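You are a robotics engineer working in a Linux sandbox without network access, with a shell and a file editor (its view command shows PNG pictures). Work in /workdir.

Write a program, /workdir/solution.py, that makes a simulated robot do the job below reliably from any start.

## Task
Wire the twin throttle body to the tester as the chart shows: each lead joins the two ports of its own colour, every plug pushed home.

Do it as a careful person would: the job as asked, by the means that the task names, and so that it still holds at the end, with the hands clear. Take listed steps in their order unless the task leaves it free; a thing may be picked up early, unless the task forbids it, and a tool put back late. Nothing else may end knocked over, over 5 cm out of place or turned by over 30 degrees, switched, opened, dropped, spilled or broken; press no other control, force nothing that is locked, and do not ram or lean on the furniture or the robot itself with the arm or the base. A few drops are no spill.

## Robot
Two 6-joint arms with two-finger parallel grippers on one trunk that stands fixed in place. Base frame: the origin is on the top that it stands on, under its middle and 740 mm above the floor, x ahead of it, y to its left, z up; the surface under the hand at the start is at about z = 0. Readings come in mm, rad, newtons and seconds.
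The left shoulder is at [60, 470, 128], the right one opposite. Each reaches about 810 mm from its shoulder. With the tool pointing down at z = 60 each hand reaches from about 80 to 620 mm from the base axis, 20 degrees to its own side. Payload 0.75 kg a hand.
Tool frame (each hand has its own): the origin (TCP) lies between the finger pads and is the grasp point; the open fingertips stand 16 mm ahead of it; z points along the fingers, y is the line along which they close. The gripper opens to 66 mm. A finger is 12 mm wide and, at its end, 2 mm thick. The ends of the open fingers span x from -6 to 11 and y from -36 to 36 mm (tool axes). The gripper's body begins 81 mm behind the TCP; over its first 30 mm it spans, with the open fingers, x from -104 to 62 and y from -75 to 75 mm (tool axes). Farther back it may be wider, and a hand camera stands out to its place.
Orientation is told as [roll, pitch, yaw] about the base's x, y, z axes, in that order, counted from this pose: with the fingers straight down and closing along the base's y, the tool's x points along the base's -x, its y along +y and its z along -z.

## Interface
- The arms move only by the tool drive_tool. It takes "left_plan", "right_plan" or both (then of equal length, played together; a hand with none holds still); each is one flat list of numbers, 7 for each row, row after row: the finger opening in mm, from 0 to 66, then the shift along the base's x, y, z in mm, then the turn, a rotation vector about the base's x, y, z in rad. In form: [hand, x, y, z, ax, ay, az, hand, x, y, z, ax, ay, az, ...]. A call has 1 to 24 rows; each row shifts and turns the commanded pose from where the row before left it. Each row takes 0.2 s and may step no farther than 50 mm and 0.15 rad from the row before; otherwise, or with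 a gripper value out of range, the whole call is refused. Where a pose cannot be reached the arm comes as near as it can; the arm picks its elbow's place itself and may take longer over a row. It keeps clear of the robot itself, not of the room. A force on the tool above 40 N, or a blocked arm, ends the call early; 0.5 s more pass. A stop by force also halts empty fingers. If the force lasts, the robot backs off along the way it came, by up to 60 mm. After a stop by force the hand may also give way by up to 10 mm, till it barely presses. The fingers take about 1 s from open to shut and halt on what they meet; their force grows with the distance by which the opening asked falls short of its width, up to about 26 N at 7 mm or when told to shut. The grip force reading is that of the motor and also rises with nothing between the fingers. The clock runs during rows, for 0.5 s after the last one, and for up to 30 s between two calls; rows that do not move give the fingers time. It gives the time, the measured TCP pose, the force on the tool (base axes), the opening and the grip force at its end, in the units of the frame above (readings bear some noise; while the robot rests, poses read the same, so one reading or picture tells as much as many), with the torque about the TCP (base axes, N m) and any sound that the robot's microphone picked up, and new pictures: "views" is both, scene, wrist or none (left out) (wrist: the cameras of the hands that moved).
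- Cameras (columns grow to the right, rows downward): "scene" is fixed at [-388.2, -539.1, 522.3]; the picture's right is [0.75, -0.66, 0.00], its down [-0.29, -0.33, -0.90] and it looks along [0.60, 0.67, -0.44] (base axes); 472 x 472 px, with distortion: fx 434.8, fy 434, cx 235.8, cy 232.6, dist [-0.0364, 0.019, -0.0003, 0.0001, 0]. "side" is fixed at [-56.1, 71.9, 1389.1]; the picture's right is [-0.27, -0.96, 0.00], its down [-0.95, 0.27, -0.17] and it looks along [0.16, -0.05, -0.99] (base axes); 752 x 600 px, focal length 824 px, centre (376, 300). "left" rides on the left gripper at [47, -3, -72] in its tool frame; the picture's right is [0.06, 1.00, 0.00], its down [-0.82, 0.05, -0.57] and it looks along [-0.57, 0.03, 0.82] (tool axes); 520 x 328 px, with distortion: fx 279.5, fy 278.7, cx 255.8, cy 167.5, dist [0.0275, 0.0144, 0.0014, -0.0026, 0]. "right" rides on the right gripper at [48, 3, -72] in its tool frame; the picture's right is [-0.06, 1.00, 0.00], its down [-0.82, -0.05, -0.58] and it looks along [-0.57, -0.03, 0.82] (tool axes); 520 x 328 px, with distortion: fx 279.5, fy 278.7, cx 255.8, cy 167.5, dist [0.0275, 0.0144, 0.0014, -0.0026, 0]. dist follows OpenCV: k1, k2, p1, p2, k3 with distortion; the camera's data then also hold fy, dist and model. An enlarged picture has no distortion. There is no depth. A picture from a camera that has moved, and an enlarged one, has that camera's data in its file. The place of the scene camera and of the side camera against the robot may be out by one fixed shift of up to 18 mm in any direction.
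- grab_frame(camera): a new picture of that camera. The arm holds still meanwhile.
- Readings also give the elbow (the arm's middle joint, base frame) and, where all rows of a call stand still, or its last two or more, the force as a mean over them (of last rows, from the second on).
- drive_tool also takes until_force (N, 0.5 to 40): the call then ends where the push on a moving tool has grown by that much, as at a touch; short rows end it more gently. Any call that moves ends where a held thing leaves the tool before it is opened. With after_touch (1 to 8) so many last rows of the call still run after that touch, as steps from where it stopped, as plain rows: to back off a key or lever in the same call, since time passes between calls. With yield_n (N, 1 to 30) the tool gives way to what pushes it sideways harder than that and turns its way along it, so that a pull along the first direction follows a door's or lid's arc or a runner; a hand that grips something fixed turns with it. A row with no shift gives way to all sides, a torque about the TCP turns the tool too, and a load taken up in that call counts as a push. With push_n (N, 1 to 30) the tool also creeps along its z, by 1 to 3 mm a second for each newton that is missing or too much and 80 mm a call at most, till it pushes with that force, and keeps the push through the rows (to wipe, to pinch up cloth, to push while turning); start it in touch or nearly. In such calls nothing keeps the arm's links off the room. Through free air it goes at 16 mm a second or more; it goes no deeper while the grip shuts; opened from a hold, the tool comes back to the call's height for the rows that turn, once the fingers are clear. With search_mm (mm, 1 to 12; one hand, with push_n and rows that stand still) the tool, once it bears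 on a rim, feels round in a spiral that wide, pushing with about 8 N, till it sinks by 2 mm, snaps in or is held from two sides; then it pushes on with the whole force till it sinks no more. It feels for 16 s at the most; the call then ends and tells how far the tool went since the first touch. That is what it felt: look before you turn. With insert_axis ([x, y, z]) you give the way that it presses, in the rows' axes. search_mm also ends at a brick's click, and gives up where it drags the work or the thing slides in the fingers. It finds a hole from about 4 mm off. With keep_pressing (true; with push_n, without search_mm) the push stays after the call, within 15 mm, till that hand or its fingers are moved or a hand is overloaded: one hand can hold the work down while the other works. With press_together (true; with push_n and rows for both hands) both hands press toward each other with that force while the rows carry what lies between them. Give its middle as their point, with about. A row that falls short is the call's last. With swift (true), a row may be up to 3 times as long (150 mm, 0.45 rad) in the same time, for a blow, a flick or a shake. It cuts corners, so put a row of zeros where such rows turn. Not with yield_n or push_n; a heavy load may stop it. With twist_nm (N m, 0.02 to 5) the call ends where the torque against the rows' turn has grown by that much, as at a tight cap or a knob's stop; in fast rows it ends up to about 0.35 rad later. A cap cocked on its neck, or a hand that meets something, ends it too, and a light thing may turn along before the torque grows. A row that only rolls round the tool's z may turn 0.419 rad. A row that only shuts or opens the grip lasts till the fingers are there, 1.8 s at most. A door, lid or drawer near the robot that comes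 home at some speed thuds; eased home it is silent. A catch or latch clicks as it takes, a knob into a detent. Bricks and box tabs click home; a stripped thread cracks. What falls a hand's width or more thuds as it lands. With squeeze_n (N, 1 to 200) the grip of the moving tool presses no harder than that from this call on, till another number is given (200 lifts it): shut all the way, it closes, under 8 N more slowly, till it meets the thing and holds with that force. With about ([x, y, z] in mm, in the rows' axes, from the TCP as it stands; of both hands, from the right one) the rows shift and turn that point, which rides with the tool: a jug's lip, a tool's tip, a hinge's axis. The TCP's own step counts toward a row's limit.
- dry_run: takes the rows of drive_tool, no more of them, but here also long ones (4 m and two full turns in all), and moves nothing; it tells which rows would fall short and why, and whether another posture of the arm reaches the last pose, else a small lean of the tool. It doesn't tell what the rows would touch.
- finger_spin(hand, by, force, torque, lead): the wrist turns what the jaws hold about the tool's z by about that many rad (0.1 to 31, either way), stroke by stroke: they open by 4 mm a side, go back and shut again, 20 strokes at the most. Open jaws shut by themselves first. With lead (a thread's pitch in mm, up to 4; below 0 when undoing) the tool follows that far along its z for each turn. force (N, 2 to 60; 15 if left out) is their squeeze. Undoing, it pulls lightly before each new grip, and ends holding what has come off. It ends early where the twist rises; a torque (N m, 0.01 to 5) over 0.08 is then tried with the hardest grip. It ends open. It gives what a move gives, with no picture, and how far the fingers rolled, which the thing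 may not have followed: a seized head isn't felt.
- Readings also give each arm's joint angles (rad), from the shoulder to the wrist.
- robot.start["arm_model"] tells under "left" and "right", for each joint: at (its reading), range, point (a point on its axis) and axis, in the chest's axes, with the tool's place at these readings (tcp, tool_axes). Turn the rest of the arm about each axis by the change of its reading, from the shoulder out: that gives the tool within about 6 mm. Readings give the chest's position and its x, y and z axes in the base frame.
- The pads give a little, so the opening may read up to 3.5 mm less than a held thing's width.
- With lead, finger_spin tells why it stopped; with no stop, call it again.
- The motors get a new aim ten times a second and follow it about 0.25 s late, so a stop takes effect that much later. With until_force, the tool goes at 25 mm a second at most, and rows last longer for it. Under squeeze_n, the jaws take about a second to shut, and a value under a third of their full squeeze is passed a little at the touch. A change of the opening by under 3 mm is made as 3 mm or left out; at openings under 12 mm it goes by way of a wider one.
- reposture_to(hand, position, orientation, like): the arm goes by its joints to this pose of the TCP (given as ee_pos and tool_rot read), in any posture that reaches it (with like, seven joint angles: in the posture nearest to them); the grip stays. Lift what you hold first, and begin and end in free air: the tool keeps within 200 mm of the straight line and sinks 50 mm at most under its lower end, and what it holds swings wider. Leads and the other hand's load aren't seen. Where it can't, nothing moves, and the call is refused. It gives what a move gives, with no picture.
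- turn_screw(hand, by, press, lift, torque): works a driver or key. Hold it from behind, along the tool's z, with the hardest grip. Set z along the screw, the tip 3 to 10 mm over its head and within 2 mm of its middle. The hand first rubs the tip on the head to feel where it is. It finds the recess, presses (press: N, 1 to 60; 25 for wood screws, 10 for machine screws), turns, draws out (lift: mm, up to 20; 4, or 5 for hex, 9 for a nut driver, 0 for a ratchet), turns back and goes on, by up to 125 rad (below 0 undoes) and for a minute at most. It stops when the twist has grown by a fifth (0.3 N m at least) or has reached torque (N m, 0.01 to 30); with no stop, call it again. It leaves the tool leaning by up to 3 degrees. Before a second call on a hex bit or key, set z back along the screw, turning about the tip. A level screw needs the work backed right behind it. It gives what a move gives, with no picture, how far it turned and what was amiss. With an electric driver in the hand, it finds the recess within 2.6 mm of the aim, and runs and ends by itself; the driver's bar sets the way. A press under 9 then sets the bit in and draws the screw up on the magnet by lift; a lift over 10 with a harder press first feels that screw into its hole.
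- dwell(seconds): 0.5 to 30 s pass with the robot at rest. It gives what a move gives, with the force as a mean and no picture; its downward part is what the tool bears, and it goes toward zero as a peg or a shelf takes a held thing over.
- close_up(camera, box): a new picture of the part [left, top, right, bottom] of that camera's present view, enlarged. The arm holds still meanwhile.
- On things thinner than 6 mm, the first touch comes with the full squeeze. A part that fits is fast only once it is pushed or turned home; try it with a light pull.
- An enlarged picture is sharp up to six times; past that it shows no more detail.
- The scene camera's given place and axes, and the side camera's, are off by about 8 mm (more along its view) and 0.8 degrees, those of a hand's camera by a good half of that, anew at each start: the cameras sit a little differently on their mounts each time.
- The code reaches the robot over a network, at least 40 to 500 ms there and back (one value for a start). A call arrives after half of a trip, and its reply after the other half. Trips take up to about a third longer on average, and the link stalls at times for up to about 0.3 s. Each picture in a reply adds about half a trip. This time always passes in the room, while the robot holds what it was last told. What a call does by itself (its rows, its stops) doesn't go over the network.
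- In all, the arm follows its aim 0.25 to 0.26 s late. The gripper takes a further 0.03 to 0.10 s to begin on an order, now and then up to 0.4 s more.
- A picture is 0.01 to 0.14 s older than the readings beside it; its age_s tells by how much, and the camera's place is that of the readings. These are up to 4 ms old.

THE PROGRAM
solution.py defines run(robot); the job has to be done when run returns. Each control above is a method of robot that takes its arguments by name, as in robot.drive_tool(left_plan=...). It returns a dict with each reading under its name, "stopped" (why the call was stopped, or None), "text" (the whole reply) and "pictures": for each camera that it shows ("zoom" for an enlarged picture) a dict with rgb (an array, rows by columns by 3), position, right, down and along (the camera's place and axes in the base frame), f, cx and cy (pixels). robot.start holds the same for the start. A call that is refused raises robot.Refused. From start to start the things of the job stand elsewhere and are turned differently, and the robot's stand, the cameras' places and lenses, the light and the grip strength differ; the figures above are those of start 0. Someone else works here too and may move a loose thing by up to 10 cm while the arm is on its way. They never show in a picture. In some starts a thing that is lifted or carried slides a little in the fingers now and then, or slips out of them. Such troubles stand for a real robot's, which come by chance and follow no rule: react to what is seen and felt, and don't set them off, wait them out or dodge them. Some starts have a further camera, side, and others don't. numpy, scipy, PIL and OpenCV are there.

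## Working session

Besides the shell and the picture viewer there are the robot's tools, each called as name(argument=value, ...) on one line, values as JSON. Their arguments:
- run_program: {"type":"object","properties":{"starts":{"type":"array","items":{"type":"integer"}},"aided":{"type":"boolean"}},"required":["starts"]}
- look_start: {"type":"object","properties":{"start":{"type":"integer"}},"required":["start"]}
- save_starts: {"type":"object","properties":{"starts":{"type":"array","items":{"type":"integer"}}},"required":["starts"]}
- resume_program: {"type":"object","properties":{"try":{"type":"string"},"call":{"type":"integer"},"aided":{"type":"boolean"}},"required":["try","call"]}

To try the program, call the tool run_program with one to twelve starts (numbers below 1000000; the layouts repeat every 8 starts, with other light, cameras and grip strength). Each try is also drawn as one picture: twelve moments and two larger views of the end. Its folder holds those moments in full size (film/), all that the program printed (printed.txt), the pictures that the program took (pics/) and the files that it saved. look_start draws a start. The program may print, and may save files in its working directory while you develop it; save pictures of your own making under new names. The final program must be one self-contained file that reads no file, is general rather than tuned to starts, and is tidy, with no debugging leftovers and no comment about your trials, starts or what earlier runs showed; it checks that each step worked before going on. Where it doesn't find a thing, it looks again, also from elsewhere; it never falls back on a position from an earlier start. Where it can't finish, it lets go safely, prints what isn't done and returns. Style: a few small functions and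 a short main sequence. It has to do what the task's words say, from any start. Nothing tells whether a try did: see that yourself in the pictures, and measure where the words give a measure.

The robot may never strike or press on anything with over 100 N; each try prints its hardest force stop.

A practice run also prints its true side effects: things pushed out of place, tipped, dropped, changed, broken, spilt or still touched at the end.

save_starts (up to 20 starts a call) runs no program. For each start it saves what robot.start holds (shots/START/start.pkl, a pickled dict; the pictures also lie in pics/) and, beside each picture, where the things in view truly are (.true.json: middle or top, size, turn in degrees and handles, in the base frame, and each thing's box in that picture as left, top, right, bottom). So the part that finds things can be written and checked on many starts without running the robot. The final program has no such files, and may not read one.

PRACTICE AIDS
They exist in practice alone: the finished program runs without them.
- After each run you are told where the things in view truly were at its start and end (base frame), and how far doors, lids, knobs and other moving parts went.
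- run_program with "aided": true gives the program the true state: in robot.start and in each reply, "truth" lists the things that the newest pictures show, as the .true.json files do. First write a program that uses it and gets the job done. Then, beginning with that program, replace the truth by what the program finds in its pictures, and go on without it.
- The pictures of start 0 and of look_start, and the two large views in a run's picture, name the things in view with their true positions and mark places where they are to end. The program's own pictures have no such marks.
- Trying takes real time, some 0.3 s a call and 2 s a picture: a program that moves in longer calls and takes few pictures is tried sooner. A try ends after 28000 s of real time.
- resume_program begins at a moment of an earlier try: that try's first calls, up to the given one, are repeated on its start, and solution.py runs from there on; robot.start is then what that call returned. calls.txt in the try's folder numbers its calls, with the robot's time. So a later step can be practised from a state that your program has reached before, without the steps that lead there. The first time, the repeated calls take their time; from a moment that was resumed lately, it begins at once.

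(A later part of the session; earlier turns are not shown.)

```bash
cd /workdir/dev && wc -l vis.py arm.py job.py dbg.py && cat vis.py
```

```text
  312 vis.py
  210 arm.py
  442 job.py
   31 dbg.py
  995 total
"""Wires the twin throttle body to the tester. Lengths are in mm, angles in rad, forces in N.

A pose is a point p and a rotation F (R for a hand). A plug's pose lies on its front face with x
along the pin; a port's pose lies on its face with x into the hole: at home the two coincide.
"""
from contextlib import suppress
from dataclasses import dataclass
from itertools import permutations, product

import cv2
import numpy as np
from numpy.linalg import norm
from scipy.optimize import least_squares
from scipy.spatial.transform import Rotation

COLOURS = ("red", "orange", "yellow", "green", "white")
CHART = {"throttle body": ("red", "yellow", "green", "white", "orange"),
         "tester": ("yellow", "red", "green", "orange", "white")}
PORT_PITCH, PORT_HEIGHT = 45.0, 55.0
PLUG_RADIUS, PIN_LENGTH, LEAD_LENGTH = 8.0, 12.0, 450.0


class Setback(Exception):
    """A step didn't work."""


@dataclass(eq=False)
class Plug:
    colour: str
    p: np.ndarray
    F: np.ndarray
    score: float = 1.0

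    @property
    def middle(self):
        return self.p - 15 * self.F[:, 0]


@dataclass(eq=False)
class Port:
    panel: str
    colour: str
    p: np.ndarray
    F: np.ndarray
    arm: object
    state: str = "empty"
    tries: int = 0
    missed_grasps: int = 0


# ---------------------------------------------------------------- geometry

def turn(v):
    return Rotation.from_rotvec(v).as_matrix()


def rotvec(R):
    return Rotation.from_matrix(R).as_rotvec()


def euler(*angles):
    return Rotation.from_euler("xyz", angles).as_matrix()


def heading(F):
    return np.arctan2(F[1, 0], F[0, 0])


def hand(pitch=0.0, yaw=0.0, roll=0.0):
    """A hand pointing down, its fingers swung forward by pitch and to the left by roll."""
    return euler(roll, -pitch, yaw) @ np.diag([-1.0, 1.0, -1.0])


def unit(v):
    return v / norm(v, axis=-1, keepdims=True)


def grid(*axes):
    return np.array(list(product(*axes)), float)


def around(p, F, xs, half_width):
    return p + grid(xs, (-half_width, half_width), (0,)) @ F.T


# ---------------------------------------------------------------- outlines
# An outline has one row for each point: its place, its tangent and the kind of its edge.

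STEP, GROOVE, HOLE = range(3)
CIRCLE = np.linspace(0, 2 * np.pi, 48, endpoint=False)


def line(a, b, n):
    a, b = np.array(a, float), np.array(b, float)
    return np.c_[a + np.outer((np.arange(n) + 0.5) / n, b - a), np.tile([*unit(b - a), STEP], (n, 1))]


def arc(x, r, angles, kind=STEP):
    s, c, one = np.sin(angles), np.cos(angles), np.ones(len(angles))
    return np.c_[x * one, r * s, r * c, 0 * one, c, -s, kind * one]


def plug_outline(eye):
    up, distance = np.arctan2(eye[1], eye[2]), max(np.hypot(eye[1], eye[2]), PLUG_RADIUS)
    top, rim = up + np.linspace(-1.1, 1.1, 12), np.arccos(PLUG_RADIUS / distance)
    parts = [arc(x, PLUG_RADIUS, top, GROOVE) for x in (-6.4, -10.4, -14.4)]
    for angle in (up - rim, up + rim):
        side = np.array([1, np.sin(angle), np.cos(angle)])
        parts += [line(side * [-2, 8, 8], side * [-28, 8, 8], 20), line(side * [-32.8, 4.5, 4.5], side * [-41.6, 3, 3], 6)]
    chamfer = eye[0] + distance * np.cos(top - up) > 7
    parts += [arc(0, 7, top[chamfer]), arc(-1, 8, top[~chamfer]), arc(-41.6, 2 if eye[0] < -42 else 3, top[1::2])]
    if eye[0] < -35:
        parts.append(arc(-30.8, 4.8, top[1::2]))
    return np.vstack(parts)


def disc_outline(_eye):
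    return np.vstack([arc(0, 13.75, CIRCLE), arc(-0.35, 4.2, CIRCLE[::2], HOLE)])


def cube_outline(eye):
    corners = np.vstack([signs * ([10.7, 12, 12] - 1.5 * (1 - np.eye(3))) + [10.7, 0, 0] for signs in grid(*[(-1, 1)] * 3)])
    along = unit(-eye)
    across = unit(np.cross(along, [0, 0, 1]))
    flat = (corners - eye) @ np.array([across, np.cross(along, across), along]).T
    hull = corners[cv2.convexHull((flat[:, :2] / flat[:, 2:]).astype(np.float32), returnPoints=False)[:, 0]]
    edges = [line(a, b, 11) for a, b in zip(hull, np.roll(hull, 1, 0)) if norm(b - a) > 5]
    return np.vstack(edges + [arc(-0.35, 4.2, CIRCLE[::2], HOLE)])


PORT_OUTLINE = {"throttle body": cube_outline, "tester": disc_outline}


# ---------------------------------------------------------------- pictures

class View:
    def __init__(self, picture):
        self.rgb, self.eye = picture["rgb"].astype(np.float32), np.array(picture["position"])
        self.axes = np.array([picture[name] for name in ("right", "down", "along")])
        self.f, self.centre = picture["f"], np.array([picture["cx"], picture["cy"]])
        self.size = np.array(self.rgb.shape[1::-1])

    def project(self, points):
        local = (points - self.eye) @ self.axes.T
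        return self.centre + self.f * local[..., :2] / np.maximum(local[..., 2:], 1.0)

    def ray(self, px):
        return unit((px - self.centre) / self.f @ self.axes[:2] + self.axes[2])


def sample(image, px):
    flat = px.reshape(-1, px.shape[-2], 2).astype(np.float32)
    parts = [cv2.remap(image, flat[i:i + 30000], None, cv2.INTER_LINEAR, borderMode=cv2.BORDER_REPLICATE)
             for i in range(0, len(flat), 30000)]
    return np.concatenate(parts).reshape(px.shape[:-1] + image.shape[2:])


def colour_masks(view):
    """Masks of the leads' colours, the table and dark things, and the table's brightness."""
    hue, sat, val = cv2.split(cv2.cvtColor(cv2.GaussianBlur(view.rgb, (0, 0), 0.6) / 255, cv2.COLOR_RGB2HSV))
    bluish = (hue > 180) & (hue < 250)
    table = bluish & (sat > 0.2) & (val > 0.25)
    level, tint = (np.median(val[table]), np.median(sat[table])) if table.mean() > 0.05 else (0.55, 0.45)
    vivid = (sat > 0.42) & (val > 0.55 * level)
    amber = np.where(val > 0.97, 46, 38)
    white = (sat < np.where(bluish, 0.55 * tint, 0.3)) & (val > min(1.1 * level, 0.85))
    masks = dict(table=table & ~white, white=white, dark=(val < 0.62 * level) & (sat * val < 0.22 * level),
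                 red=vivid & ((hue > 335) | (hue < 12)), orange=vivid & (hue >= 12) & (hue < amber),
                 yellow=vivid & (hue >= amber) & (hue < 75), green=vivid & (hue > 100) & (hue < 172))
    return {name: mask.astype(np.float32) for name, mask in masks.items()}, level


def find_plugs(view, colours=COLOURS):
    """Plugs lying on the table: a coloured body with a dark boot and a cord behind it."""
    masks, found = colour_masks(view)[0], []
    table = np.stack(np.broadcast_arrays(np.arange(0, 460, 2.0)[:, None], np.arange(-520, 520, 2.0), PLUG_RADIUS), -1)
    px = view.project(table)
    near_bare = cv2.blur(sample(masks["table"], px), (31, 31)) > 0.1
    turns = np.array([euler(0, 0, yaw) for yaw in CIRCLE])

    def share(name, *offsets):
        points = spots[:, None, None] + np.vstack(offsets) @ turns[:, :, :2].transpose(0, 2, 1)
        return sample(np.pad(masks[name], 1), view.project(points) + 1).mean(-1)

    for colour in colours:
        top = sample(np.pad(masks[colour], 1), px + 1)
        spots = table[(cv2.blur(top, (9, 9)) > 0.5) & (cv2.blur(top, (25, 25)) < 0.7) & near_bare]
        if not len(spots):
            continue
        score = (0.55 * share(colour, grid(range(-12, 13, 6), (-5.5, 0, 5.5)))
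                 - 0.4 * share(colour, grid((-12, -4, 4, 12), (-11.5, 11.5)), grid((-22, 22), (-6, 6)))
                 + 0.3 * share("dark", grid((-20, -23), (-1, 1)))
                 - 0.1 * share("dark", grid((-21, -25), (-9, 9)))
                 + 0.15 * share(colour, grid((-31, -35, -39), (-0.7, 0.7))))
        while score.max() > 0.6:
            i, j = np.unravel_index(score.argmax(), score.shape)
            found.append(Plug(colour, spots[i] + 15 * turns[j, :, 0], turns[j], score[i, j]))
            score[norm(spots - spots[i], axis=1) < 14] = 0
    return found


def nearest_edges(image, px, normal, kind, span, scale):
    """How far along its normal each point's edge lies, in pixels, and how strong it is."""
    steps = np.arange(-int(2 * span) - 1, int(2 * span) + 2) / 2

    def probe(shift):
        return sample(image, px[:, None] + (steps + shift)[:, None] * normal[:, None])

    jump, width = probe(0.8) - probe(-0.8), max(0.45 * scale, 1.5)
    groove = np.minimum(probe(width).max(-1), probe(-width).max(-1)) - probe(0).max(-1)
    edge = np.choose(kind[:, None], [norm(jump, axis=-1), groove, jump.mean(-1)])
    best = 1 + (edge * np.exp(-0.5 * (steps / span) ** 2))[:, 1:-1].argmax(1)
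    a, b, c = (edge[np.arange(len(px)), best + k] for k in (-1, 0, 1))
    return steps[best] + 0.5 * np.clip(0.5 * (c - a) / np.maximum(2 * b - a - c, 1e-3), -1.5, 1.5), b


def fit_outline(view, outline, p, F, slack=(10, 0.1), reaches=(3, 2, 1.2, 0.8, 0.6, 0.6)):
    """Draws a pose onto the picture's edges; also gives the share of the outline that matches."""
    image, p0, F0 = cv2.GaussianBlur(view.rgb, (0, 0), 0.8), p, F
    stiffness = np.r_[np.repeat(slack, 3), 0.3] ** -2
    for reach in reaches:
        shape = outline((view.eye - p) @ F)
        spokes, kind = shape[:, :3] @ F.T, shape[:, 6].astype(int)
        px, scale = view.project(p + spokes), view.f / max((p - view.eye) @ view.axes[2], 30)
        normal = unit(view.project(p + spokes + 0.1 * shape[:, 3:6] @ F.T) - px)[:, ::-1] * [-1, 1]
        span = max(reach * scale, 2.0)
        miss, strength = nearest_edges(image, px, normal, kind, span, scale)
        seen = (strength > 6) & (px > 2).all(1) & (px < view.size - 3).all(1)
        moves = [*np.eye(3), *(np.cross(axis, spokes) for axis in F.T)]
        J = np.array([((view.project(p + spokes + move / 1000) - px) * normal).sum(1) * 1000 for move in moves]
                     + [(kind == HOLE) * scale]).T
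        drift, step = np.r_[p - p0, rotvec(F0.T @ F), 0], np.zeros(7)
        for tolerance in span / 4 * np.array([3, 1, 1, 1, 1, 1]):
            weight = seen * np.minimum(strength / 20, 1) * (2 / span / (1 + ((miss - J @ step) / tolerance) ** 2)) ** 2
            step = np.linalg.solve(J.T * weight @ J + np.diag(stiffness), J.T * weight @ miss - stiffness * drift)
        p, F = p + step[:3], F @ turn(step[3:6])
    return p, F, np.mean(seen & (abs(miss - J @ step) < max(0.25 * scale, 1.0)))


def best_fit(view, outline, guesses, slack):
    fits = []
    for p, F in guesses:
        fits.append(fit_outline(view, outline, p, F, slack))
        if fits[-1][2] > 0.8:
            break
    return max(fits, key=lambda fit: fit[2])


def shifted(p, F, *steps):
    return [(p + F @ shift, F) for shift in sorted(grid(*steps), key=norm)]


def refit(view, plug, slack=(6, 0.15)):
    """Corrects a plug's pose from a near picture; tells whether the plug was made out."""
    guesses = []
    for tilt in (0, 0.35, -0.35, 0.7, -0.7):
        F = plug.F @ euler(0, tilt, 0)
        guesses += shifted(plug.middle + 15 * F[:, 0], F, range(-9, 10, 3), (-8, -4, 0, 4, 8) if tilt == 0 else (-3, 0, 3), (0,))
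    p, F, match = best_fit(view, plug_outline, guesses, slack)
    if match > 0.52:
        plug.p, plug.F = p, F
    plug.score = match  # DBG
    keep('plug', view=view, p=p, F=F)  # DBG
    return match > 0.52


def blobs(view, mask):
    """Patches of about a port's size, placed at the ports' height."""
    found = []
    for contour in cv2.findContours(mask.astype(np.uint8), cv2.RETR_EXTERNAL, cv2.CHAIN_APPROX_SIMPLE)[0]:
        m = cv2.moments(contour)
        if m["m00"] > 25:
            ray = view.ray(np.array([m["m10"], m["m01"]]) / m["m00"])
            p = view.eye + ray * (PORT_HEIGHT - view.eye[2]) / ray[2]
            depth = (p - view.eye) @ view.axes[2]
            if depth > 0 and 200 < p[0] < 500 and 80 < m["m00"] * (depth / view.f) ** 2 < 1600:
                found.append(p)
    return found


def find_ports(view, panel):
    """Number and place of those of a panel's ports that show in a row, in the chart's order."""
    masks, best, found = colour_masks(view)[0], [], []
    spots = [(k, p) for k, colour in enumerate(CHART[panel]) if colour != "white" for p in blobs(view, masks[colour])]
    for (i, a), (j, b) in product(spots, spots):
        step = (b - a) / max(j - i, 1)
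        if j > i + 1 and abs(norm(step) / PORT_PITCH - 1) < 0.3 and step[1] < -abs(step[0]):
            row = [(k, p) for k, p in spots if norm(a + (k - i) * step - p) < 5]
            if len(row) > max(len(best), 2):
                best, F, size = row, euler(0, 0, np.arctan2(step[0], -step[1])), norm(step) / PORT_PITCH
    for k, p in best:
        face = view.eye + (p - view.eye) / size - (0 if panel == "tester" else 10) * F[:, 0]
        face, _, match = fit_outline(view, PORT_OUTLINE[panel], face, F)
        if match > 0.8:
            found.append((k, face))
    return found


def lens_place(views, R):
    """Where a hand's camera sits in the tool's axes, from the open fingertips in its pictures."""
    light = np.sort([view.rgb.max(2) / 255 / colour_masks(view)[1] for view in views], 0)[-2]
    light = cv2.resize(np.minimum(light, 1), None, fx=4, fy=4, interpolation=cv2.INTER_CUBIC)
    _, labels, stats, _ = cv2.connectedComponentsWithStats((light < 0.66).astype(np.uint8))
    fingers = sorted(1 + np.argsort(stats[1:, cv2.CC_STAT_AREA])[-2:], key=lambda k: stats[k, cv2.CC_STAT_LEFT])
    A, b = np.zeros((3, 3)), np.zeros(3)
    for k, inward in zip(fingers, (1, -1)):
        y, x = np.nonzero(labels == k)
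        corner = np.c_[x, y][np.argsort(inward * x - y)[-12:]].mean(0)
        ray = views[-1].ray((corner - 1.5) / 4 + [0.8 * inward, -0.8]) @ R
        across = np.eye(3) - np.outer(ray, ray)
        A, b = A + across, b + across @ [6, -33 * inward, 16]
    return np.linalg.solve(A, b)
```

```bash
cd /workdir/dev && cat arm.py dbg.py
```

```text
# ---------------------------------------------------------------- arms

JOINTS = [0, 1, 3, 4, 5, 6]
PLAY = np.array([4.5, 7.5, 5, 1, 0.5, 3]) / 1000      # how far friction holds each joint off its aim
DITHER = np.array([6, 11, 9, 3, 2, 6]) / 1000         # a swing of the aim that breaks this friction
STIFFNESS = np.array([75, 300, 290, 66, 150, 20])     # N m / rad
HAND_LENGTH, WRIST_REACH = 200.0, 601.0


class Arm:
    """A soft arm: q are its joint readings, and its aim runs ahead of them by lead."""

    def __init__(self, robot, side):
        self.robot, self.side, self.sign = robot, side, 1 if side == "left" else -1
        model, chest = robot.start["arm_model"][side], np.array(robot.start["chest position"])
        self.zero, self.axes = np.array(model["at"])[JOINTS], unit(np.array(model["axis"])[JOINTS])
        self.pivots = np.array(model["point"])[JOINTS] + chest
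        self.tool = np.array(model["tcp"]) + chest, turn(rotvec(np.array(model["tool_axes"]).T))
        self.offsets, self.lead = np.zeros(6), np.zeros(6)
        self.opening, self.held, self.snapped = 66, None, False
        self.read(robot.start)
        self.lens = View(robot.start["pictures"][side])
        self.lens.eye, self.lens.axes = (self.lens.eye - self.p) @ self.R, self.lens.axes @ self.R

    def forward(self, q):
        R, shift, axes, pivots = np.eye(3), np.zeros(3), [], []
        for axis, pivot, joint in zip(self.axes, self.pivots, turn(self.axes * (q - self.zero)[:, None])):
            axes.append(R @ axis)
            pivots.append(R @ pivot + shift)
            R, shift = R @ joint, shift + R @ (pivot - joint @ pivot)
        p = R @ self.tool[0] + shift
        return p, R @ self.tool[1], np.c_[np.cross(axes, p - pivots), axes].T

    def inverse(self, p, R, q):
        for _ in range(40):
            p1, R1, J = self.forward(q)
            step = np.linalg.lstsq(J, np.r_[p - p1, rotvec(R @ R1.T)], rcond=None)[0]
            q = q + step / max(1, abs(step).max() / 0.3)
            if abs(step).max() < 1e-6:
                break
        return q

    def read(self, reply):
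        p, angles, joints = (np.array(reply[f"{self.side}_{name}"]) for name in ("ee_pos", "tool_rot", "joint angles"))
        self.q = self.inverse(p, euler(*angles) @ hand(), joints[JOINTS])
        if abs(self.q - joints[JOINTS]).max() > 0.1:
            self.q = joints[JOINTS]
        self.p, self.R, self.J = self.forward(self.q + self.offsets)
        self.gap, self.force = reply[f"{self.side}_finger_gap"], np.array(reply[f"{self.side}_ft_force"])
        self.snapped |= "snap" in reply["text"].partition("heard:")[2].partition("\n")[0]

    def wrist(self, p, R):
        return p - HAND_LENGTH * R[:, 2] - self.pivots[1]

    def reaches(self, p, R):
        return norm(self.wrist(p, R)) < WRIST_REACH - 8

    def joints_for(self, p, R):
        wrist = self.wrist(np.array(p), R)
        q = self.inverse(p - unit(wrist) * max(norm(wrist) - WRIST_REACH, 0), R, self.zero) - self.offsets
        rolls = [roll for roll in q[5] % (2 * np.pi) - np.array([0, 2 * np.pi]) if abs(roll) < 3.35]
        q[5] = np.clip(min(rolls, key=lambda roll: abs(roll - self.q[5])), -3, 3)
        return q

    def drive(self, *aims, pace=45.0, **options):
        """Leads the aim through these joint angles."""
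        rows, last = [], self.q + self.lead
        for aim in aims:
            for stop in ((last + aim) / 2, aim) if abs(aim - last)[5] > 2 else (aim,):
                (p0, R0, _), (p1, R1, _) = self.forward(last), self.forward(stop)
                way, last = np.r_[p1 - p0, rotvec(R1 @ R0.T)], stop
                n = int(max(norm(way[:3]) / pace, norm(way[3:]) / 0.14)) + 1
                rows += [[self.opening, *(way / n)]] * n
        for i in range(0, len(rows), 24):
            reply = self.robot.drive_tool(**{self.side + "_plan": np.ravel(rows[i:i + 24]).tolist()}, **options)
            self.read(reply)
            if reply["stopped"]:
                self.lead = np.zeros(6)
                raise Setback(reply["stopped"])
        self.lead = last - self.q

    def dither(self, aim):
        self.drive(*[aim + DITHER * size * (-1) ** i for i, size in enumerate(np.linspace(2, 0.6, 8))], aim)

    def move(self, p, R, within=np.inf, pace=30.0, **options):
        """Goes to a pose through free air. What the aim leads by beyond the play is sag, and is kept up."""
        aim = self.joints_for(p, R)
        self.drive(aim + PLAY * np.sign(aim - self.q) * (abs(aim - self.q) > 0.001), pace=pace, **options)
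        for corrections in range(4):
            if self.force[2] > 13:
                raise Setback(f"the {self.side} hand has met something")
            self.lead = self.lead / 2 if corrections else np.clip(self.lead, -PLAY, PLAY)
            if corrections == 3 or norm(self.p - p) < within:
                return
            self.dither(aim)

    def grip(self, opening):
        self.opening, self.held = opening, None
        self.drive(*[self.q + self.lead] * 3)

    def look(self, points=None):
        """A picture from the hand, enlarged to these points."""
        box = [0, 0, *self.lens.size]
        if points is not None:
            px = self.lens.project((points - self.p) @ self.R)
            corner = np.clip(px.min(0), 0, self.lens.size - 40)
            box = [*corner, *np.clip(px.max(0), corner + 40, self.lens.size)]
        view = View(self.robot.close_up(camera=self.side, box=[int(v) for v in box])["pictures"]["zoom"])
        view.eye, view.axes = self.p + self.R @ self.lens.eye, self.lens.axes @ self.R.T
        return view


LOOKOUTS = [(190, 330, 320, -0.15, -1.57), (190, 170, 260, 0.1, 0), (130, 210, 200, 0.2, -0.6), (200, 330, 260, 0, 0)]
SURVEY = [(170, 270, 300, -0.25, 0), (210, 70, 300, -0.25, 0), (200, 160, 280, 0.2, 0), (240, 40, 200, 0.5, 0),
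          (170, 90, 150, 0.1, 0.3), (170, 230, 150, 0.1, -0.3), (240, 250, 200, 0.5, 0)]


def go_to(arm, x, y, z, pitch, yaw):
    """Takes the open hand to a pose that is given for the left arm and mirrored for the right."""
    arm.opening = 66
    p, R = np.array([x, y * arm.sign, z]), hand(pitch, yaw * arm.sign)
    if norm(arm.p - p) > 25:
        arm.move(p, R, pace=45)


# ---------------------------------------------------------------- finding the panels

@dataclass
class Sighting:
    arm: Arm
    q: tuple
    ray: np.ndarray
    landmark: tuple
    p: np.ndarray


def landmarks(view):
    found = {(panel, k): p for panel in CHART for k, p in find_ports(view, panel)}
    plugs = sorted((plug for plug in find_plugs(view) if plug.score > 0.85), key=lambda plug: plug.p[1])
    for colour in COLOURS:
        pair = [plug for plug in plugs if plug.colour == colour]
        for k, plug in enumerate(pair if len(pair) == 2 else []):
            plug.p, plug.F, _ = fit_outline(view, plug_outline, plug.p, plug.F, (4, 0.05))
            found[colour, k] = plug.middle
    return found


def survey(arm, poses):
    shots, sightings = [], []
    for pose in poses:
        go_to(arm, *pose)
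        shots.append((arm.look(), tuple(arm.q), arm.p, arm.R))
    eye = lens_place([shot[0] for shot in shots], arm.R)
    log('camera', eye - arm.lens.eye)  # DBG
    if norm(eye - arm.lens.eye) < 15:
        arm.lens.eye = eye
    for view, q, p, R in shots:
        view.eye = p + R @ arm.lens.eye
        sightings += [Sighting(arm, q, unit(at - view.eye) @ R, landmark, at) for landmark, at in landmarks(view).items()]
    go_to(arm, *LOOKOUTS[0])
    return sightings


def port_pose(x, y, yaw, number):
    F = euler(0, 0, yaw)
    return [x, y, PORT_HEIGHT] + F[:, 1] * PORT_PITCH * (2 - number), F


def adjust(arms, sightings):
    """The joints' offsets and the panels' places (x, y, yaw) with which all lines of sight meet."""
    plugs = {seen.landmark: seen.p[:2] for seen in sightings if seen.landmark[0] in COLOURS}
    shots = {(seen.arm, seen.q) for seen in sightings}

    def misses(x):
        offsets, panels = dict(zip(arms, x[:12].reshape(2, 6))), dict(zip(CHART, x[12:18].reshape(2, 3)))
        at = {(name, k): port_pose(*panels[name], k)[0] for name in CHART for k in range(5)}
        at.update({name: np.r_[xy, PLUG_RADIUS] for name, xy in zip(plugs, x[18:].reshape(-1, 2))})
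        poses, lines = {(arm, q): arm.forward(q + offsets[arm]) for arm, q in shots}, []
        for seen in sightings:
            p, R, _ = poses[seen.arm, seen.q]
            lines.append((at[seen.landmark] - p - R @ seen.arm.lens.eye, R @ seen.ray))
        return np.r_[np.cross(*np.swapaxes(lines, 0, 1)).ravel(), x[:12] / np.repeat([0.015, 0.04] * 2, 3)]

    middles = [np.median([seen.p * [1, 1, 0] + [0, PORT_PITCH * (seen.landmark[1] - 2), 0]
                          for seen in sightings if seen.landmark[0] == name], 0) for name in CHART]
    x = np.concatenate([np.zeros(12), *middles, *plugs.values()])
    for loss in ("soft_l1", "cauchy"):
        x = least_squares(misses, x, loss=loss, f_scale=2.0, x_scale="jac").x
    log('adjust', len(sightings), np.percentile(norm(misses(x)[:-12].reshape(-1, 3), axis=1), [50, 90, 100]), np.degrees(x[:12]), x[12:18] * [1, 1, 57.3, 1, 1, 57.3])  # DBG
    return x[:12].reshape(2, 6), x[12:18].reshape(2, 3)


def locate_ports(arms):
    sightings = []
    for arm in arms:
        go_to(arm, *LOOKOUTS[0])
    for aside in (0, 80, 160):
        for arm in arms:
            sightings += survey(arm, np.add(SURVEY, [0, aside, 0, 0, 0]))
        if all(sum(seen.landmark[0] == name for seen in sightings) >= 6 for name in CHART):
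            break
    else:
        raise Setback("the ports weren't found")
    offsets, panels = adjust(arms, sightings)
    for arm, arm.offsets in zip(arms, offsets):
        arm.grip(66)
    poses = {(name, colour): port_pose(*panel, k) for name, panel in zip(CHART, panels) for k, colour in enumerate(CHART[name])}
    return [Port(*names, p, F, arms[int(p[1] < 0)]) for names, (p, F) in poses.items()]


import pickle as _pk, time as _time, traceback as _tb
np.set_printoptions(suppress=True, linewidth=220, precision=2)
_LOG, _F, _N = [], [], [0, 0]
def log(*a):
    if not _F: _F.append(open('dbg.txt', 'w'))
    print('#%d' % _N[0], *[round(float(v), 2) if isinstance(v, (float, np.floating)) else v for v in a], file=_F[0], flush=True)
def keep(tag, **k):
    if 'view' in k:
        v = k['view']; k['view'] = dict(v.__dict__, rgb=v.rgb.astype(np.uint8)); k['view'].pop('masks', None)
    _LOG.append((_N[0], tag, k))
class _Proxy:
    def __init__(s, r): s._r = r; s.start = r.start; s.Refused = r.Refused
    def __getattr__(s, n):
        f = getattr(s._r, n)
        def g(**k):
            r = f(**k); _N[0] += 1
            extra = [l for l in r['text'].split('\n') if not l.startswith(('left', 'right', 'chest', 'time', 'stops so')) and 'times; it has' not in l]
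            if extra: log('TEXT', extra)
            _LOG.append((_N[0], n, dict(args=k, reply={a: b for a, b in r.items() if a not in ('pictures', 'text')})))
            s.truth = r.get('truth')
            return r
        return g
_run = run
def run(robot):
    t = _time.time()
    try: _run(_Proxy(robot))
    except Exception: log(_tb.format_exc()); print('CRASH', _tb.format_exc()[-300:])
    finally:
        log('real time', _time.time() - t); _pk.dump(_LOG, open('log.pkl', 'wb'))
```

```bash
cd /workdir/dev && cat job.py
```

```text
# ---------------------------------------------------------------- choosing what to do

@dataclass
class Grasp:
    """How far behind a plug's front the fingers take hold, and how the hand leans and is turned against the plug."""
    behind: float
    pitch: float
    roll: float = 0.0
    skew: float = 0.0

    def pose(self, plug, back=0.0):
        R, point = hand(self.pitch, heading(plug.F) + self.skew, self.roll), plug.p - self.behind * plug.F[:, 0]
        if self.behind > ON_BODY:
            point[2] = 4.5
        return point - (11.5 + back) * R[:, 2], R


ON_BODY, OPENING = 20, 23
GRASPS = ([Grasp(ON_BODY, *lean) for lean in grid(np.linspace(0, 0.7, 7), (-0.28, -0.14, 0, 0.14, 0.28))]
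          + [Grasp(*on_cord) for on_cord in grid((54, 70), np.linspace(0, 0.7, 5), np.linspace(-0.42, 0.42, 5), (-0.55, 0, 0.55))])
PLUG_POINTS = grid(range(-42, 13, 6), (0,), (0,))


def hand_points():
    """Points on the open fingers, their rail and the cameras, in the tool's axes."""
    points = [grid((-20, 0, 20), np.linspace(-75, 75, 11), (-80,)), grid((40, 62), (-9, 9), (-74,)),
              grid((-104, -80, -55), (-22, 0, 22), (-97,))]
    for height in range(0, 91, 5):
        half_width, thickness = np.interp(height, (0, 68, 80), (6, 27, 20)), np.interp(height, (0, 65), (2, 26))
        points += [grid(np.linspace(-1, 1, 5) * half_width, side * (OPENING / 2 + np.linspace(0, thickness, 3)), (16 - height,))
                   for side in (-1, 1)]
    return np.vstack(points)


HAND_POINTS = hand_points()


def box_distance(points, p, F, low, high):
    local = (points - p) @ F
    return np.maximum(low - local, local - high).max(-1).min()


def clearance(points, ports):
    """How far these points keep from the panels, the plugs in them and the robot's mast."""
    throttle, tester = ports[2], ports[7]
    boxes = [(throttle.p, throttle.F, (0, -127, -90), (108, 127, -43)), (throttle.p, throttle.F, (0, -103, -90), (22, 103, 12)),
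             (throttle.p, throttle.F, (20, -106, -90), (100, 106, 35)), (tester.p, tester.F, (0, -126, -90), (115, 126, 53)),
             (np.zeros(3), np.eye(3), (-35, -35, 0), (35, 35, 500))]
    for port in ports:
        if port.state != "empty":
            boxes += [(port.p, port.F, (-31, -8, -8), (0, 8, 8)), (port.p, port.F, (-44, -4, -4), (0, 4, 4))]
    return min(box_distance(points, *box) for box in boxes)


def loose_plugs(view, ports, colours=COLOURS):
    def in_the_open(plug):
        return clearance(plug.middle + np.outer(np.arange(0, 150, 4), unit(view.eye - plug.middle)), ports) > 2

    return [plug for plug in find_plugs(view, colours) if in_the_open(plug)]


def empty_ports(ports, colour):
    return [port for port in ports if port.colour == colour and port.state == "empty"]


def scan(arms, ports):
    """The loose plugs, clearest first. Looks from further places while some are missing."""
    views, seen = [], []
    for lookout in LOOKOUTS:
        for arm in arms:
            go_to(arm, *lookout)
        views += [arm.look() for arm in arms]
        seen += [plug for view in views[-2:] for plug in loose_plugs(view, ports)]
        plugs = []
        for plug in sorted(seen, key=lambda plug: -plug.score):
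            same = [other for other in plugs if other.colour == plug.colour]
            if len(same) < len(empty_ports(ports, plug.colour)) and all(norm(plug.middle - other.middle) > 18 for other in same):
                plugs.append(plug)
        log('scan', ' '.join('%s(%d,%d,%d)%.2f' % (g.colour[0], *g.middle[:2], np.degrees(heading(g.F)), g.score) for g in plugs))  # DBG
        if len(plugs) == sum(port.state == "empty" for port in ports):
            break
    for arm in arms:
        go_to(arm, *LOOKOUTS[0])
    for i, v in enumerate(views): keep('scan' if i < 2 else 'scan2', view=v)  # DBG
    return views, plugs


def covers(port, ports, spot):
    """How much a lead is in the way over a spot of the table when it hangs from this port."""
    half_span = sum(other.p - port.p for other in ports if other.colour == port.colour) @ port.F[:, 1] / 2
    u = np.linspace(0.05, 1, 30)
    bow = np.c_[-u * (28 + np.sqrt(max((LEAD_LENGTH / 2) ** 2 - half_span ** 2, 0))), half_span * u ** 2.3]
    gaps = norm(bow - ((spot - port.p) @ port.F)[:2], axis=1)
    return np.max(np.interp(u, (0.3, 0.6), (2, 1)) * np.exp(-(gaps / np.interp(u, (0.2, 0.5), (45, 28))) ** 2))


def pair_up(plugs, ports, colour):
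    """Gives a lead's left plug to its left port, and puts first the one that spreads the lead most."""
    ends, empty = [plug for plug in plugs if plug.colour == colour], empty_ports(ports, colour)
    left = sum(plug.F[:, 1] for plug in ends)
    jobs = list(zip(sorted(ends, key=lambda plug: -plug.middle @ left), sorted(empty, key=lambda port: -port.p[1])))
    if sum(port.p[1] - plug.p[1] for plug, port in jobs) < 0:
        jobs.reverse()
    return sorted(jobs, key=lambda job: job[1].tries // 2)


def next_job(plugs, ports):
    """A plug and its port, such that begun leads get finished and few plugs get covered."""
    def cost(first, second):
        covered = sum(covers(port, ports, plug.p - behind * plug.F[:, 0])
                      for _, port in first for plug, _ in second for behind in (0, 40))
        return covered + 20 * len(first) + 30 * (first[0][1].tries // 4)

    leads = [jobs for jobs in (pair_up(plugs, ports, colour) for colour in COLOURS) if jobs]
    if not leads:
        raise Setback("no loose plug is in view")
    costs = np.array([[cost(first, second) for second in leads] for first in leads])
    order = min(permutations(range(len(leads))), key=lambda order: np.triu(costs[np.ix_(order, order)], 1).sum())
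    log('order', [leads[i][0][0].colour for i in order])  # DBG
    return leads[order[0]][0]


def choose_grasp(arm, plug, ports, neighbours=(), cord_cost=14):
    """The least slanted grasp that the arm reaches and that keeps the hand off its surroundings, and its cost."""
    def awkwardness(grasp):
        pitch = grasp.pitch - plug.F[2, 0]
        on_cord = cord_cost + grasp.behind / 15 if grasp.behind > ON_BODY else 25 * max(0.2 - pitch, 0)
        return on_cord + 12 * abs(pitch - 0.33) + 18 * abs(grasp.roll) + 6 * abs(grasp.skew)

    best, least = None, np.inf
    for grasp in sorted(GRASPS, key=awkwardness):
        if awkwardness(grasp) < least and arm.reaches(*grasp.pose(plug, 25)):
            p, R = grasp.pose(plug)
            points = p + HAND_POINTS @ R.T
            cost = awkwardness(grasp) + 3.5 * max(6 - clearance(points, ports), 0)
            cost += sum(2 * max(2 - box_distance(points, other.p, other.F, (-31, -8, -8), (4, 8, 8)), 0) for other in neighbours)
            if cost < least:
                best, least = grasp, cost
    return best, least


def serves(arm, port):
    return port.p[1] * arm.sign > -90


def choose_arm(arms, plug, port, ports):
    return min(arms, key=lambda arm: choose_grasp(arm, plug, ports)[1] + 8 * (arm is not port.arm) + 12 * (not serves(arm, port)))


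def free_spot(views, plugs, ports, arms, near):
    """A bare place that these arms reach, away from the other plugs and from under the hanging leads."""
    spots = grid(range(135, 206, 10), near + np.arange(-250, 251, 10), (PLUG_RADIUS,))
    spots = spots[np.all([spots[:, 1] * arm.sign > -115 for arm in arms], 0)]
    patch = grid(range(-24, 37, 4), range(-24, 25, 4), (0,))
    bare = np.max([sample(colour_masks(view)[0]["table"], view.project(spots[:, None] + patch)).mean(1) for view in views], 0)
    crowded = [sum(covers(port, ports, spot + [ahead, 0, 0]) for port in ports if port.state != "empty" for ahead in (-10, 20)) / 2
               + sum(3 * np.exp(-(norm(plug.middle - spot) / 40) ** 2) for plug in plugs) for spot in spots]
    return spots[np.argmin(crowded - 5 * bare + abs(spots[:, 1] - near) / 150 - spots[:, 0] / 500)]


# ---------------------------------------------------------------- handling a plug

def sight(arm, plug, ports):
    """Finds the plug and its neighbours anew from close above."""
    grasp = choose_grasp(arm, plug, ports, cord_cost=50)[0] or Grasp(ON_BODY, 0.2)
    arm.opening = 55
    arm.move(*Grasp(ON_BODY, min(grasp.pitch, 0.4), grasp.roll).pose(plug, 115), pace=45)
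    view = arm.look(around(plug.middle, plug.F, (-70, 70), 70))
    keep('gaze', view=view)  # DBG
    plugs = loose_plugs(view, ports)
    near = [other for other in plugs if other.colour == plug.colour and norm(other.middle - plug.middle) < 55]
    log('gaze', plug.middle, [(g.middle, round(float(g.score), 2)) for g in near])  # DBG
    plug = max(near, key=lambda other: other.score - norm(other.middle - plug.middle) / 100, default=plug)
    if not refit(view, plug, (3, 0.05)) and not near:
        raise Setback(f"the {plug.colour} plug isn't where it was seen")
    return plug, [other for other in plugs if other.score > 0.75 and norm(other.middle - plug.middle) > 14]


def take(arm, plug, grasp):
    """Goes down with shut fingers, which part any cords as they open, and grips."""
    arm.opening = 0
    arm.move(*grasp.pose(plug, 95))
    for back, within in ((25, 2.5), (12, 2), (0, 1.5)):
        arm.move(*grasp.pose(plug, back), within, until_force=15)
        if arm.opening != OPENING:
            arm.grip(OPENING)
        seen = refit(arm.look(around(plug.p, plug.F, (-55, 20), 22)), plug)
        log('take', back, plug.p, np.degrees([heading(plug.F), plug.F[2, 0]]), plug.score, 'miss', arm.p - grasp.pose(plug, back)[0], arm.force)  # DBG
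    arm.grip(0)
    log('gap', arm.gap, seen)  # DBG
    if not 1.2 < arm.gap < 17:
        arm.grip(OPENING + 5)
        raise Setback(f"the fingers missed the {plug.colour} plug")
    arm.held = Plug(plug.colour, (plug.p - arm.p) @ arm.R * [1, 0, 1], arm.R.T @ plug.F @ euler(0, 0, grasp.skew))


def lift_out(arm, ports):
    """Draws the held plug back from under cords and plugs, then lifts it."""
    plug, up = held_plug(arm), arm.R[:, 2] / arm.R[2, 2]
    way_up = np.vstack([plug.p + PLUG_POINTS @ plug.F.T + height * up for height in range(24, 90, 6)])
    slides = [plug.F[:, 0] * [-26, -26, 0] + [-farther, 0, 6] for farther in range(0, 61, 15)]
    slide = min(slides, key=lambda slide: max(14 - clearance(way_up + slide, ports), 0) + norm(slide) / 30)
    arm.move(arm.p + slide, arm.R, until_force=22)
    arm.move(arm.p + 80 * up, arm.R, until_force=22)


def pick(arm, plug, port, ports):
    """Takes a plug up by its body, or by its cord where the body can't be got at."""
    port.missed_grasps += 1
    plug, neighbours = sight(arm, plug, ports)
    grasp, cost = choose_grasp(arm, plug, ports, neighbours, cord_cost=14 if port.missed_grasps % 2 else -14)
    log('grasp', np.array([grasp.behind, grasp.pitch, grasp.roll, grasp.skew]) if grasp else None, cost)  # DBG
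    if cost > 70:
        raise Setback(f"the hand can't get at the {plug.colour} plug")
    if grasp.behind > ON_BODY: log('CORD')  # DBG
    take(arm, plug, grasp)
    lift_out(arm, ports)
    port.missed_grasps = 0


def held_plug(arm):
    return Plug(arm.held.colour, arm.p + arm.R @ arm.held.p, arm.R @ arm.held.F)


def see_held(arm, also=np.empty((0, 3))):
    """Checks how the plug sits in the fingers."""
    plug = held_plug(arm)
    view = arm.look(np.r_[around(plug.p, plug.F, (-48, 20), 14), also])
    if arm.gap < 12 or not refit(view, plug, (4, 0.15)):
        raise Setback(f"the {plug.colour} plug has slipped")
    arm.held = Plug(plug.colour, (plug.p - arm.p) @ arm.R, arm.R.T @ plug.F)
    log('held', arm.held.p, arm.held.F[:, 0] * 57.3, plug.score, arm.gap)  # DBG
    return view


def see_port(arm, port, doubt=1):
    """Corrects the port's place from a picture that shows it with the held plug."""
    view = see_held(arm, around(port.p + [0, 0, 18], port.F, (15,), 20))
    steps = (0,) if doubt < 2 else (-doubt, 0, doubt)
    p, _, match = best_fit(view, PORT_OUTLINE[port.panel], shifted(port.p, port.F, (0,), steps, steps), (doubt, 0.02))
    keep('port', view=view, p=p, F=_, name=port.panel)  # DBG
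    log('port', p - port.p, match, 'plug at', (held_plug(arm).p - p) @ port.F, 'F', arm.force)  # DBG
    if match > 0.6:
        port.p = p


def carry_pose(arm, p, F):
    """The hand's pose that brings the held plug to this pose. Past the middle, the hand leans toward its arm."""
    axis = arm.held.F[:, 0]
    side = unit(np.array([0, 1, 0]) - axis[1] * axis)
    roll = arm.sign * np.interp(p[1] * arm.sign, (-110, -20), (-0.3, 0))
    R = F @ euler(roll, 0, 0) @ np.array([axis, side, np.cross(axis, side)])
    return p - R @ arm.held.p, R


def carry(arm, x, y):
    """Carries the held plug over a place, nose first and nose up, so that cords it has lifted slide off behind."""
    start = held_plug(arm).p[1]
    F = euler(0, -np.clip(0.65 - arm.held.F[2, 0], 0, 0.35), np.clip((y - start) / 200, -0.9, 0.9))
    for share in (0.4, 1):
        arm.move(*carry_pose(arm, np.array([225, start + share * (y - start), 105]), F), until_force=24)
    arm.move(*carry_pose(arm, np.array([x, y, 92]), np.eye(3)), until_force=24)


def offer(arm, port, offset, within):
    p, R = carry_pose(arm, port.p, port.F)
    arm.move(p + port.F @ offset, R, within, pace=15)


def depth(plug, port):
    return (plug.p - port.p) @ port.F[:, 0]


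def pressing(arm, port, force, rise=0.0, aside=0.0):
    """The aim at which the soft joints press the plug along the port's axis with this force."""
    push = force * port.F[:, 0]
    torques = arm.J.T @ np.r_[push, np.cross(arm.R @ arm.held.p, push)] / 1000
    p, R = carry_pose(arm, port.p, port.F)
    return arm.joints_for(p + port.F @ [max(depth(held_plug(arm), port), -PIN_LENGTH), aside, rise], R) + torques / STIFFNESS


def enter(arm, port, ports):
    """Lines the pin up by sight and feels it into the hole."""
    see_held(arm)
    carry(arm, *(port.p - 50 * port.F[:, 0])[:2])
    see_held(arm)
    p, R = carry_pose(arm, port.p, port.F)
    log('room', clearance(p + HAND_POINTS @ R.T, ports))  # DBG
    if clearance(p + HAND_POINTS @ R.T, ports) < 1:
        raise Setback(f"the {port.colour} plug has tipped in the fingers")
    offer(arm, port, [-32, 0, -2], within=2)
    see_port(arm, port, doubt=4)
    for rise in (0.3, 0.3, 1.4, -1, 2.4, -2):
        for gap, doubt in ((23, 3), (15, 1)):
            offer(arm, port, [-gap, 0, rise], within=1.2)
            see_port(arm, port, doubt)
        for force in (0.5, 4, 9):
            arm.dither(pressing(arm, port, force, rise))
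            log('feel', force, (held_plug(arm).p - port.p) @ port.F, arm.force)  # DBG
        see_held(arm)
        log('ENTER', rise, (held_plug(arm).p - port.p) @ port.F)  # DBG
        if depth(held_plug(arm), port) > 3 - PIN_LENGTH:
            return
    raise Setback(f"the {port.colour} pin didn't find its hole")


def push_home(arm, port):
    """Wiggles and pushes ever harder till the plug snaps in, and lets go of it."""
    arm.snapped = False
    for force in range(15, 37, 3):
        with suppress(Setback):
            arm.drive(*[pressing(arm, port, min(force, 17), 3 * np.cos(a), 3 * np.sin(a)) for a in np.arange(0, 12, 0.8)])
            arm.drive(*[pressing(arm, port, 0 if arm.snapped else force)] * 2)
        log('push', force, (held_plug(arm).p - port.p) @ port.F, arm.force, arm.snapped)  # DBG
        if arm.snapped or depth(held_plug(arm), port) > 5:
            break
    arm.drive(pressing(arm, port, 0))
    arm.grip(OPENING)
    log('PUSHED', port.panel, port.colour, arm.side, port.p[1], arm.snapped)  # DBG
    port.state = "home" if arm.snapped else "seated"


def inspect(port):
    """Looks whether a plug is in the port, and whether it stands off the port's face."""
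    port.arm.opening = 66
    for pitch, back in ((0.25, 75), (0.1, 100), (0.45, 75)):
        plug = Plug(port.colour, port.p, port.F)
        port.arm.move(*Grasp(ON_BODY, pitch).pose(plug, back))
        view = port.arm.look(around(port.p, port.F, (-55, 40), 22))
        if refit(view, plug):
            face, _, match = best_fit(view, PORT_OUTLINE[port.panel], shifted(plug.p, port.F, (0, 3, 6, 9), (0,), (0,)), (2, 0.02))
            keep('port', view=view, p=face, F=_, name=port.panel)  # DBG
            gap = np.linalg.lstsq(np.c_[port.F[:, 0], view.eye - face], view.eye - plug.p, rcond=None)[0][0]
            log('inspect', port.panel, port.colour, (plug.p - port.p) @ port.F, (plug.p - face) @ port.F, 'gap', gap, plug.score, match)  # DBG
            port.state = "home" if gap < 4.5 else "seated"
            return plug
    port.state = "empty"


def set_down(arm, spot):
    plug = Plug(arm.held.colour, spot + [15, 0, 0], np.eye(3))
    log('spot', spot)  # DBG
    with suppress(Setback):
        carry(arm, *plug.p[:2])
    p, R = carry_pose(arm, plug.p, plug.F)
    with suppress(Setback):
        arm.move([min(arm.p[0], p[0] + 10), arm.p[1], 24], R, until_force=12)
    plug = held_plug(arm)
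    arm.grip(OPENING + 5)
    return plug


def withdraw(arm):
    """Lets go and takes the hand up and out of the way."""
    for _ in range(3):
        with suppress(Setback):
            if arm.held:
                arm.grip(OPENING + 5)
            if arm.p[2] < 110:
                arm.move(arm.p - arm.R[:, 2] * (130 - arm.p[2]), arm.R)
            go_to(arm, *LOOKOUTS[0])
            return


# ---------------------------------------------------------------- the job

def plug_in(arms, ports):
    """Brings one more plug to its port, by way of a free spot if it can't go there straight."""
    views, plugs = scan(arms, ports)
    plug, port = next_job(plugs, ports)
    plugs.remove(plug)
    port.tries += 1
    arm = choose_arm(arms, plug, port, ports)
    log('JOB', plug.colour, plug.middle, port.panel, port.p[1], arm.side)  # DBG
    try:
        pick(arm, plug, port, ports)
        if arm.gap < 12 or not serves(arm, port):
            taker = arm if serves(arm, port) else port.arm
            plug = set_down(arm, free_spot(views, plugs, ports, {arm, taker}, port.p[1]))
            withdraw(arm)
            arm = choose_arm([arm for arm in arms if serves(arm, port)], plug, port, ports)
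            pick(arm, plug, port, ports)
        enter(arm, port, ports)
        push_home(arm, port)
    except Setback as trouble:  # DBG
        log('SETBACK', trouble); trouble.logged = True; raise  # DBG
    finally:
        if arm.held and arm.gap > 1.2 and arm.p[2] > 45:
            arm.move([min(arm.p[0], port.p[0] - 60), *arm.p[1:]], arm.R, pace=15)
            set_down(arm, free_spot(views, plugs, ports, {arm}, (2 * arm.p[1] + plug.p[1]) / 3))


def push_again(port, ports):
    """Sees to a plug that wasn't heard to snap in."""
    port.tries += 1
    plug = inspect(port)
    if port.state == "seated":
        log('JOB again', port.colour, port.panel)  # DBG
        take(port.arm, plug, Grasp(ON_BODY, 0.35))
        port.p = plug.p + 6 * port.F[:, 0]
        push_home(port.arm, port)


def unfinished(ports):
    return [port for port in ports if port.state != "home"]


def work_on(arms, ports):
    """Does the next step; after the last one, looks at every plug once more."""
    seated = [port for port in ports if port.state == "seated" and port.tries < 8]
    try:
        if seated:
            push_again(seated[0], ports)
        else:
            plug_in(arms, ports)
    finally:
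        for arm in arms:
            withdraw(arm)
    if not unfinished(ports):
        for arm in arms:
            for port in ports:
                if port.arm is arm:
                    inspect(port)
            withdraw(arm)


def run(robot):
    arms, ports = [Arm(robot, "left"), Arm(robot, "right")], []
    for _ in range(24):
        try:
            ports = ports or locate_ports(arms)
            work_on(arms, ports)
        except (Setback, robot.Refused) as trouble:
            if not hasattr(trouble, 'logged'): log('SETBACK', trouble)  # DBG
            print("Setback:", trouble)
        if ports and not unfinished(ports):
            scan(arms, ports)  # DBG
            print("All plugs are home.")
            return
    print("Not done:", ", ".join(f"{port.colour} at the {port.panel}" for port in unfinished(ports)) or "the whole job")
```

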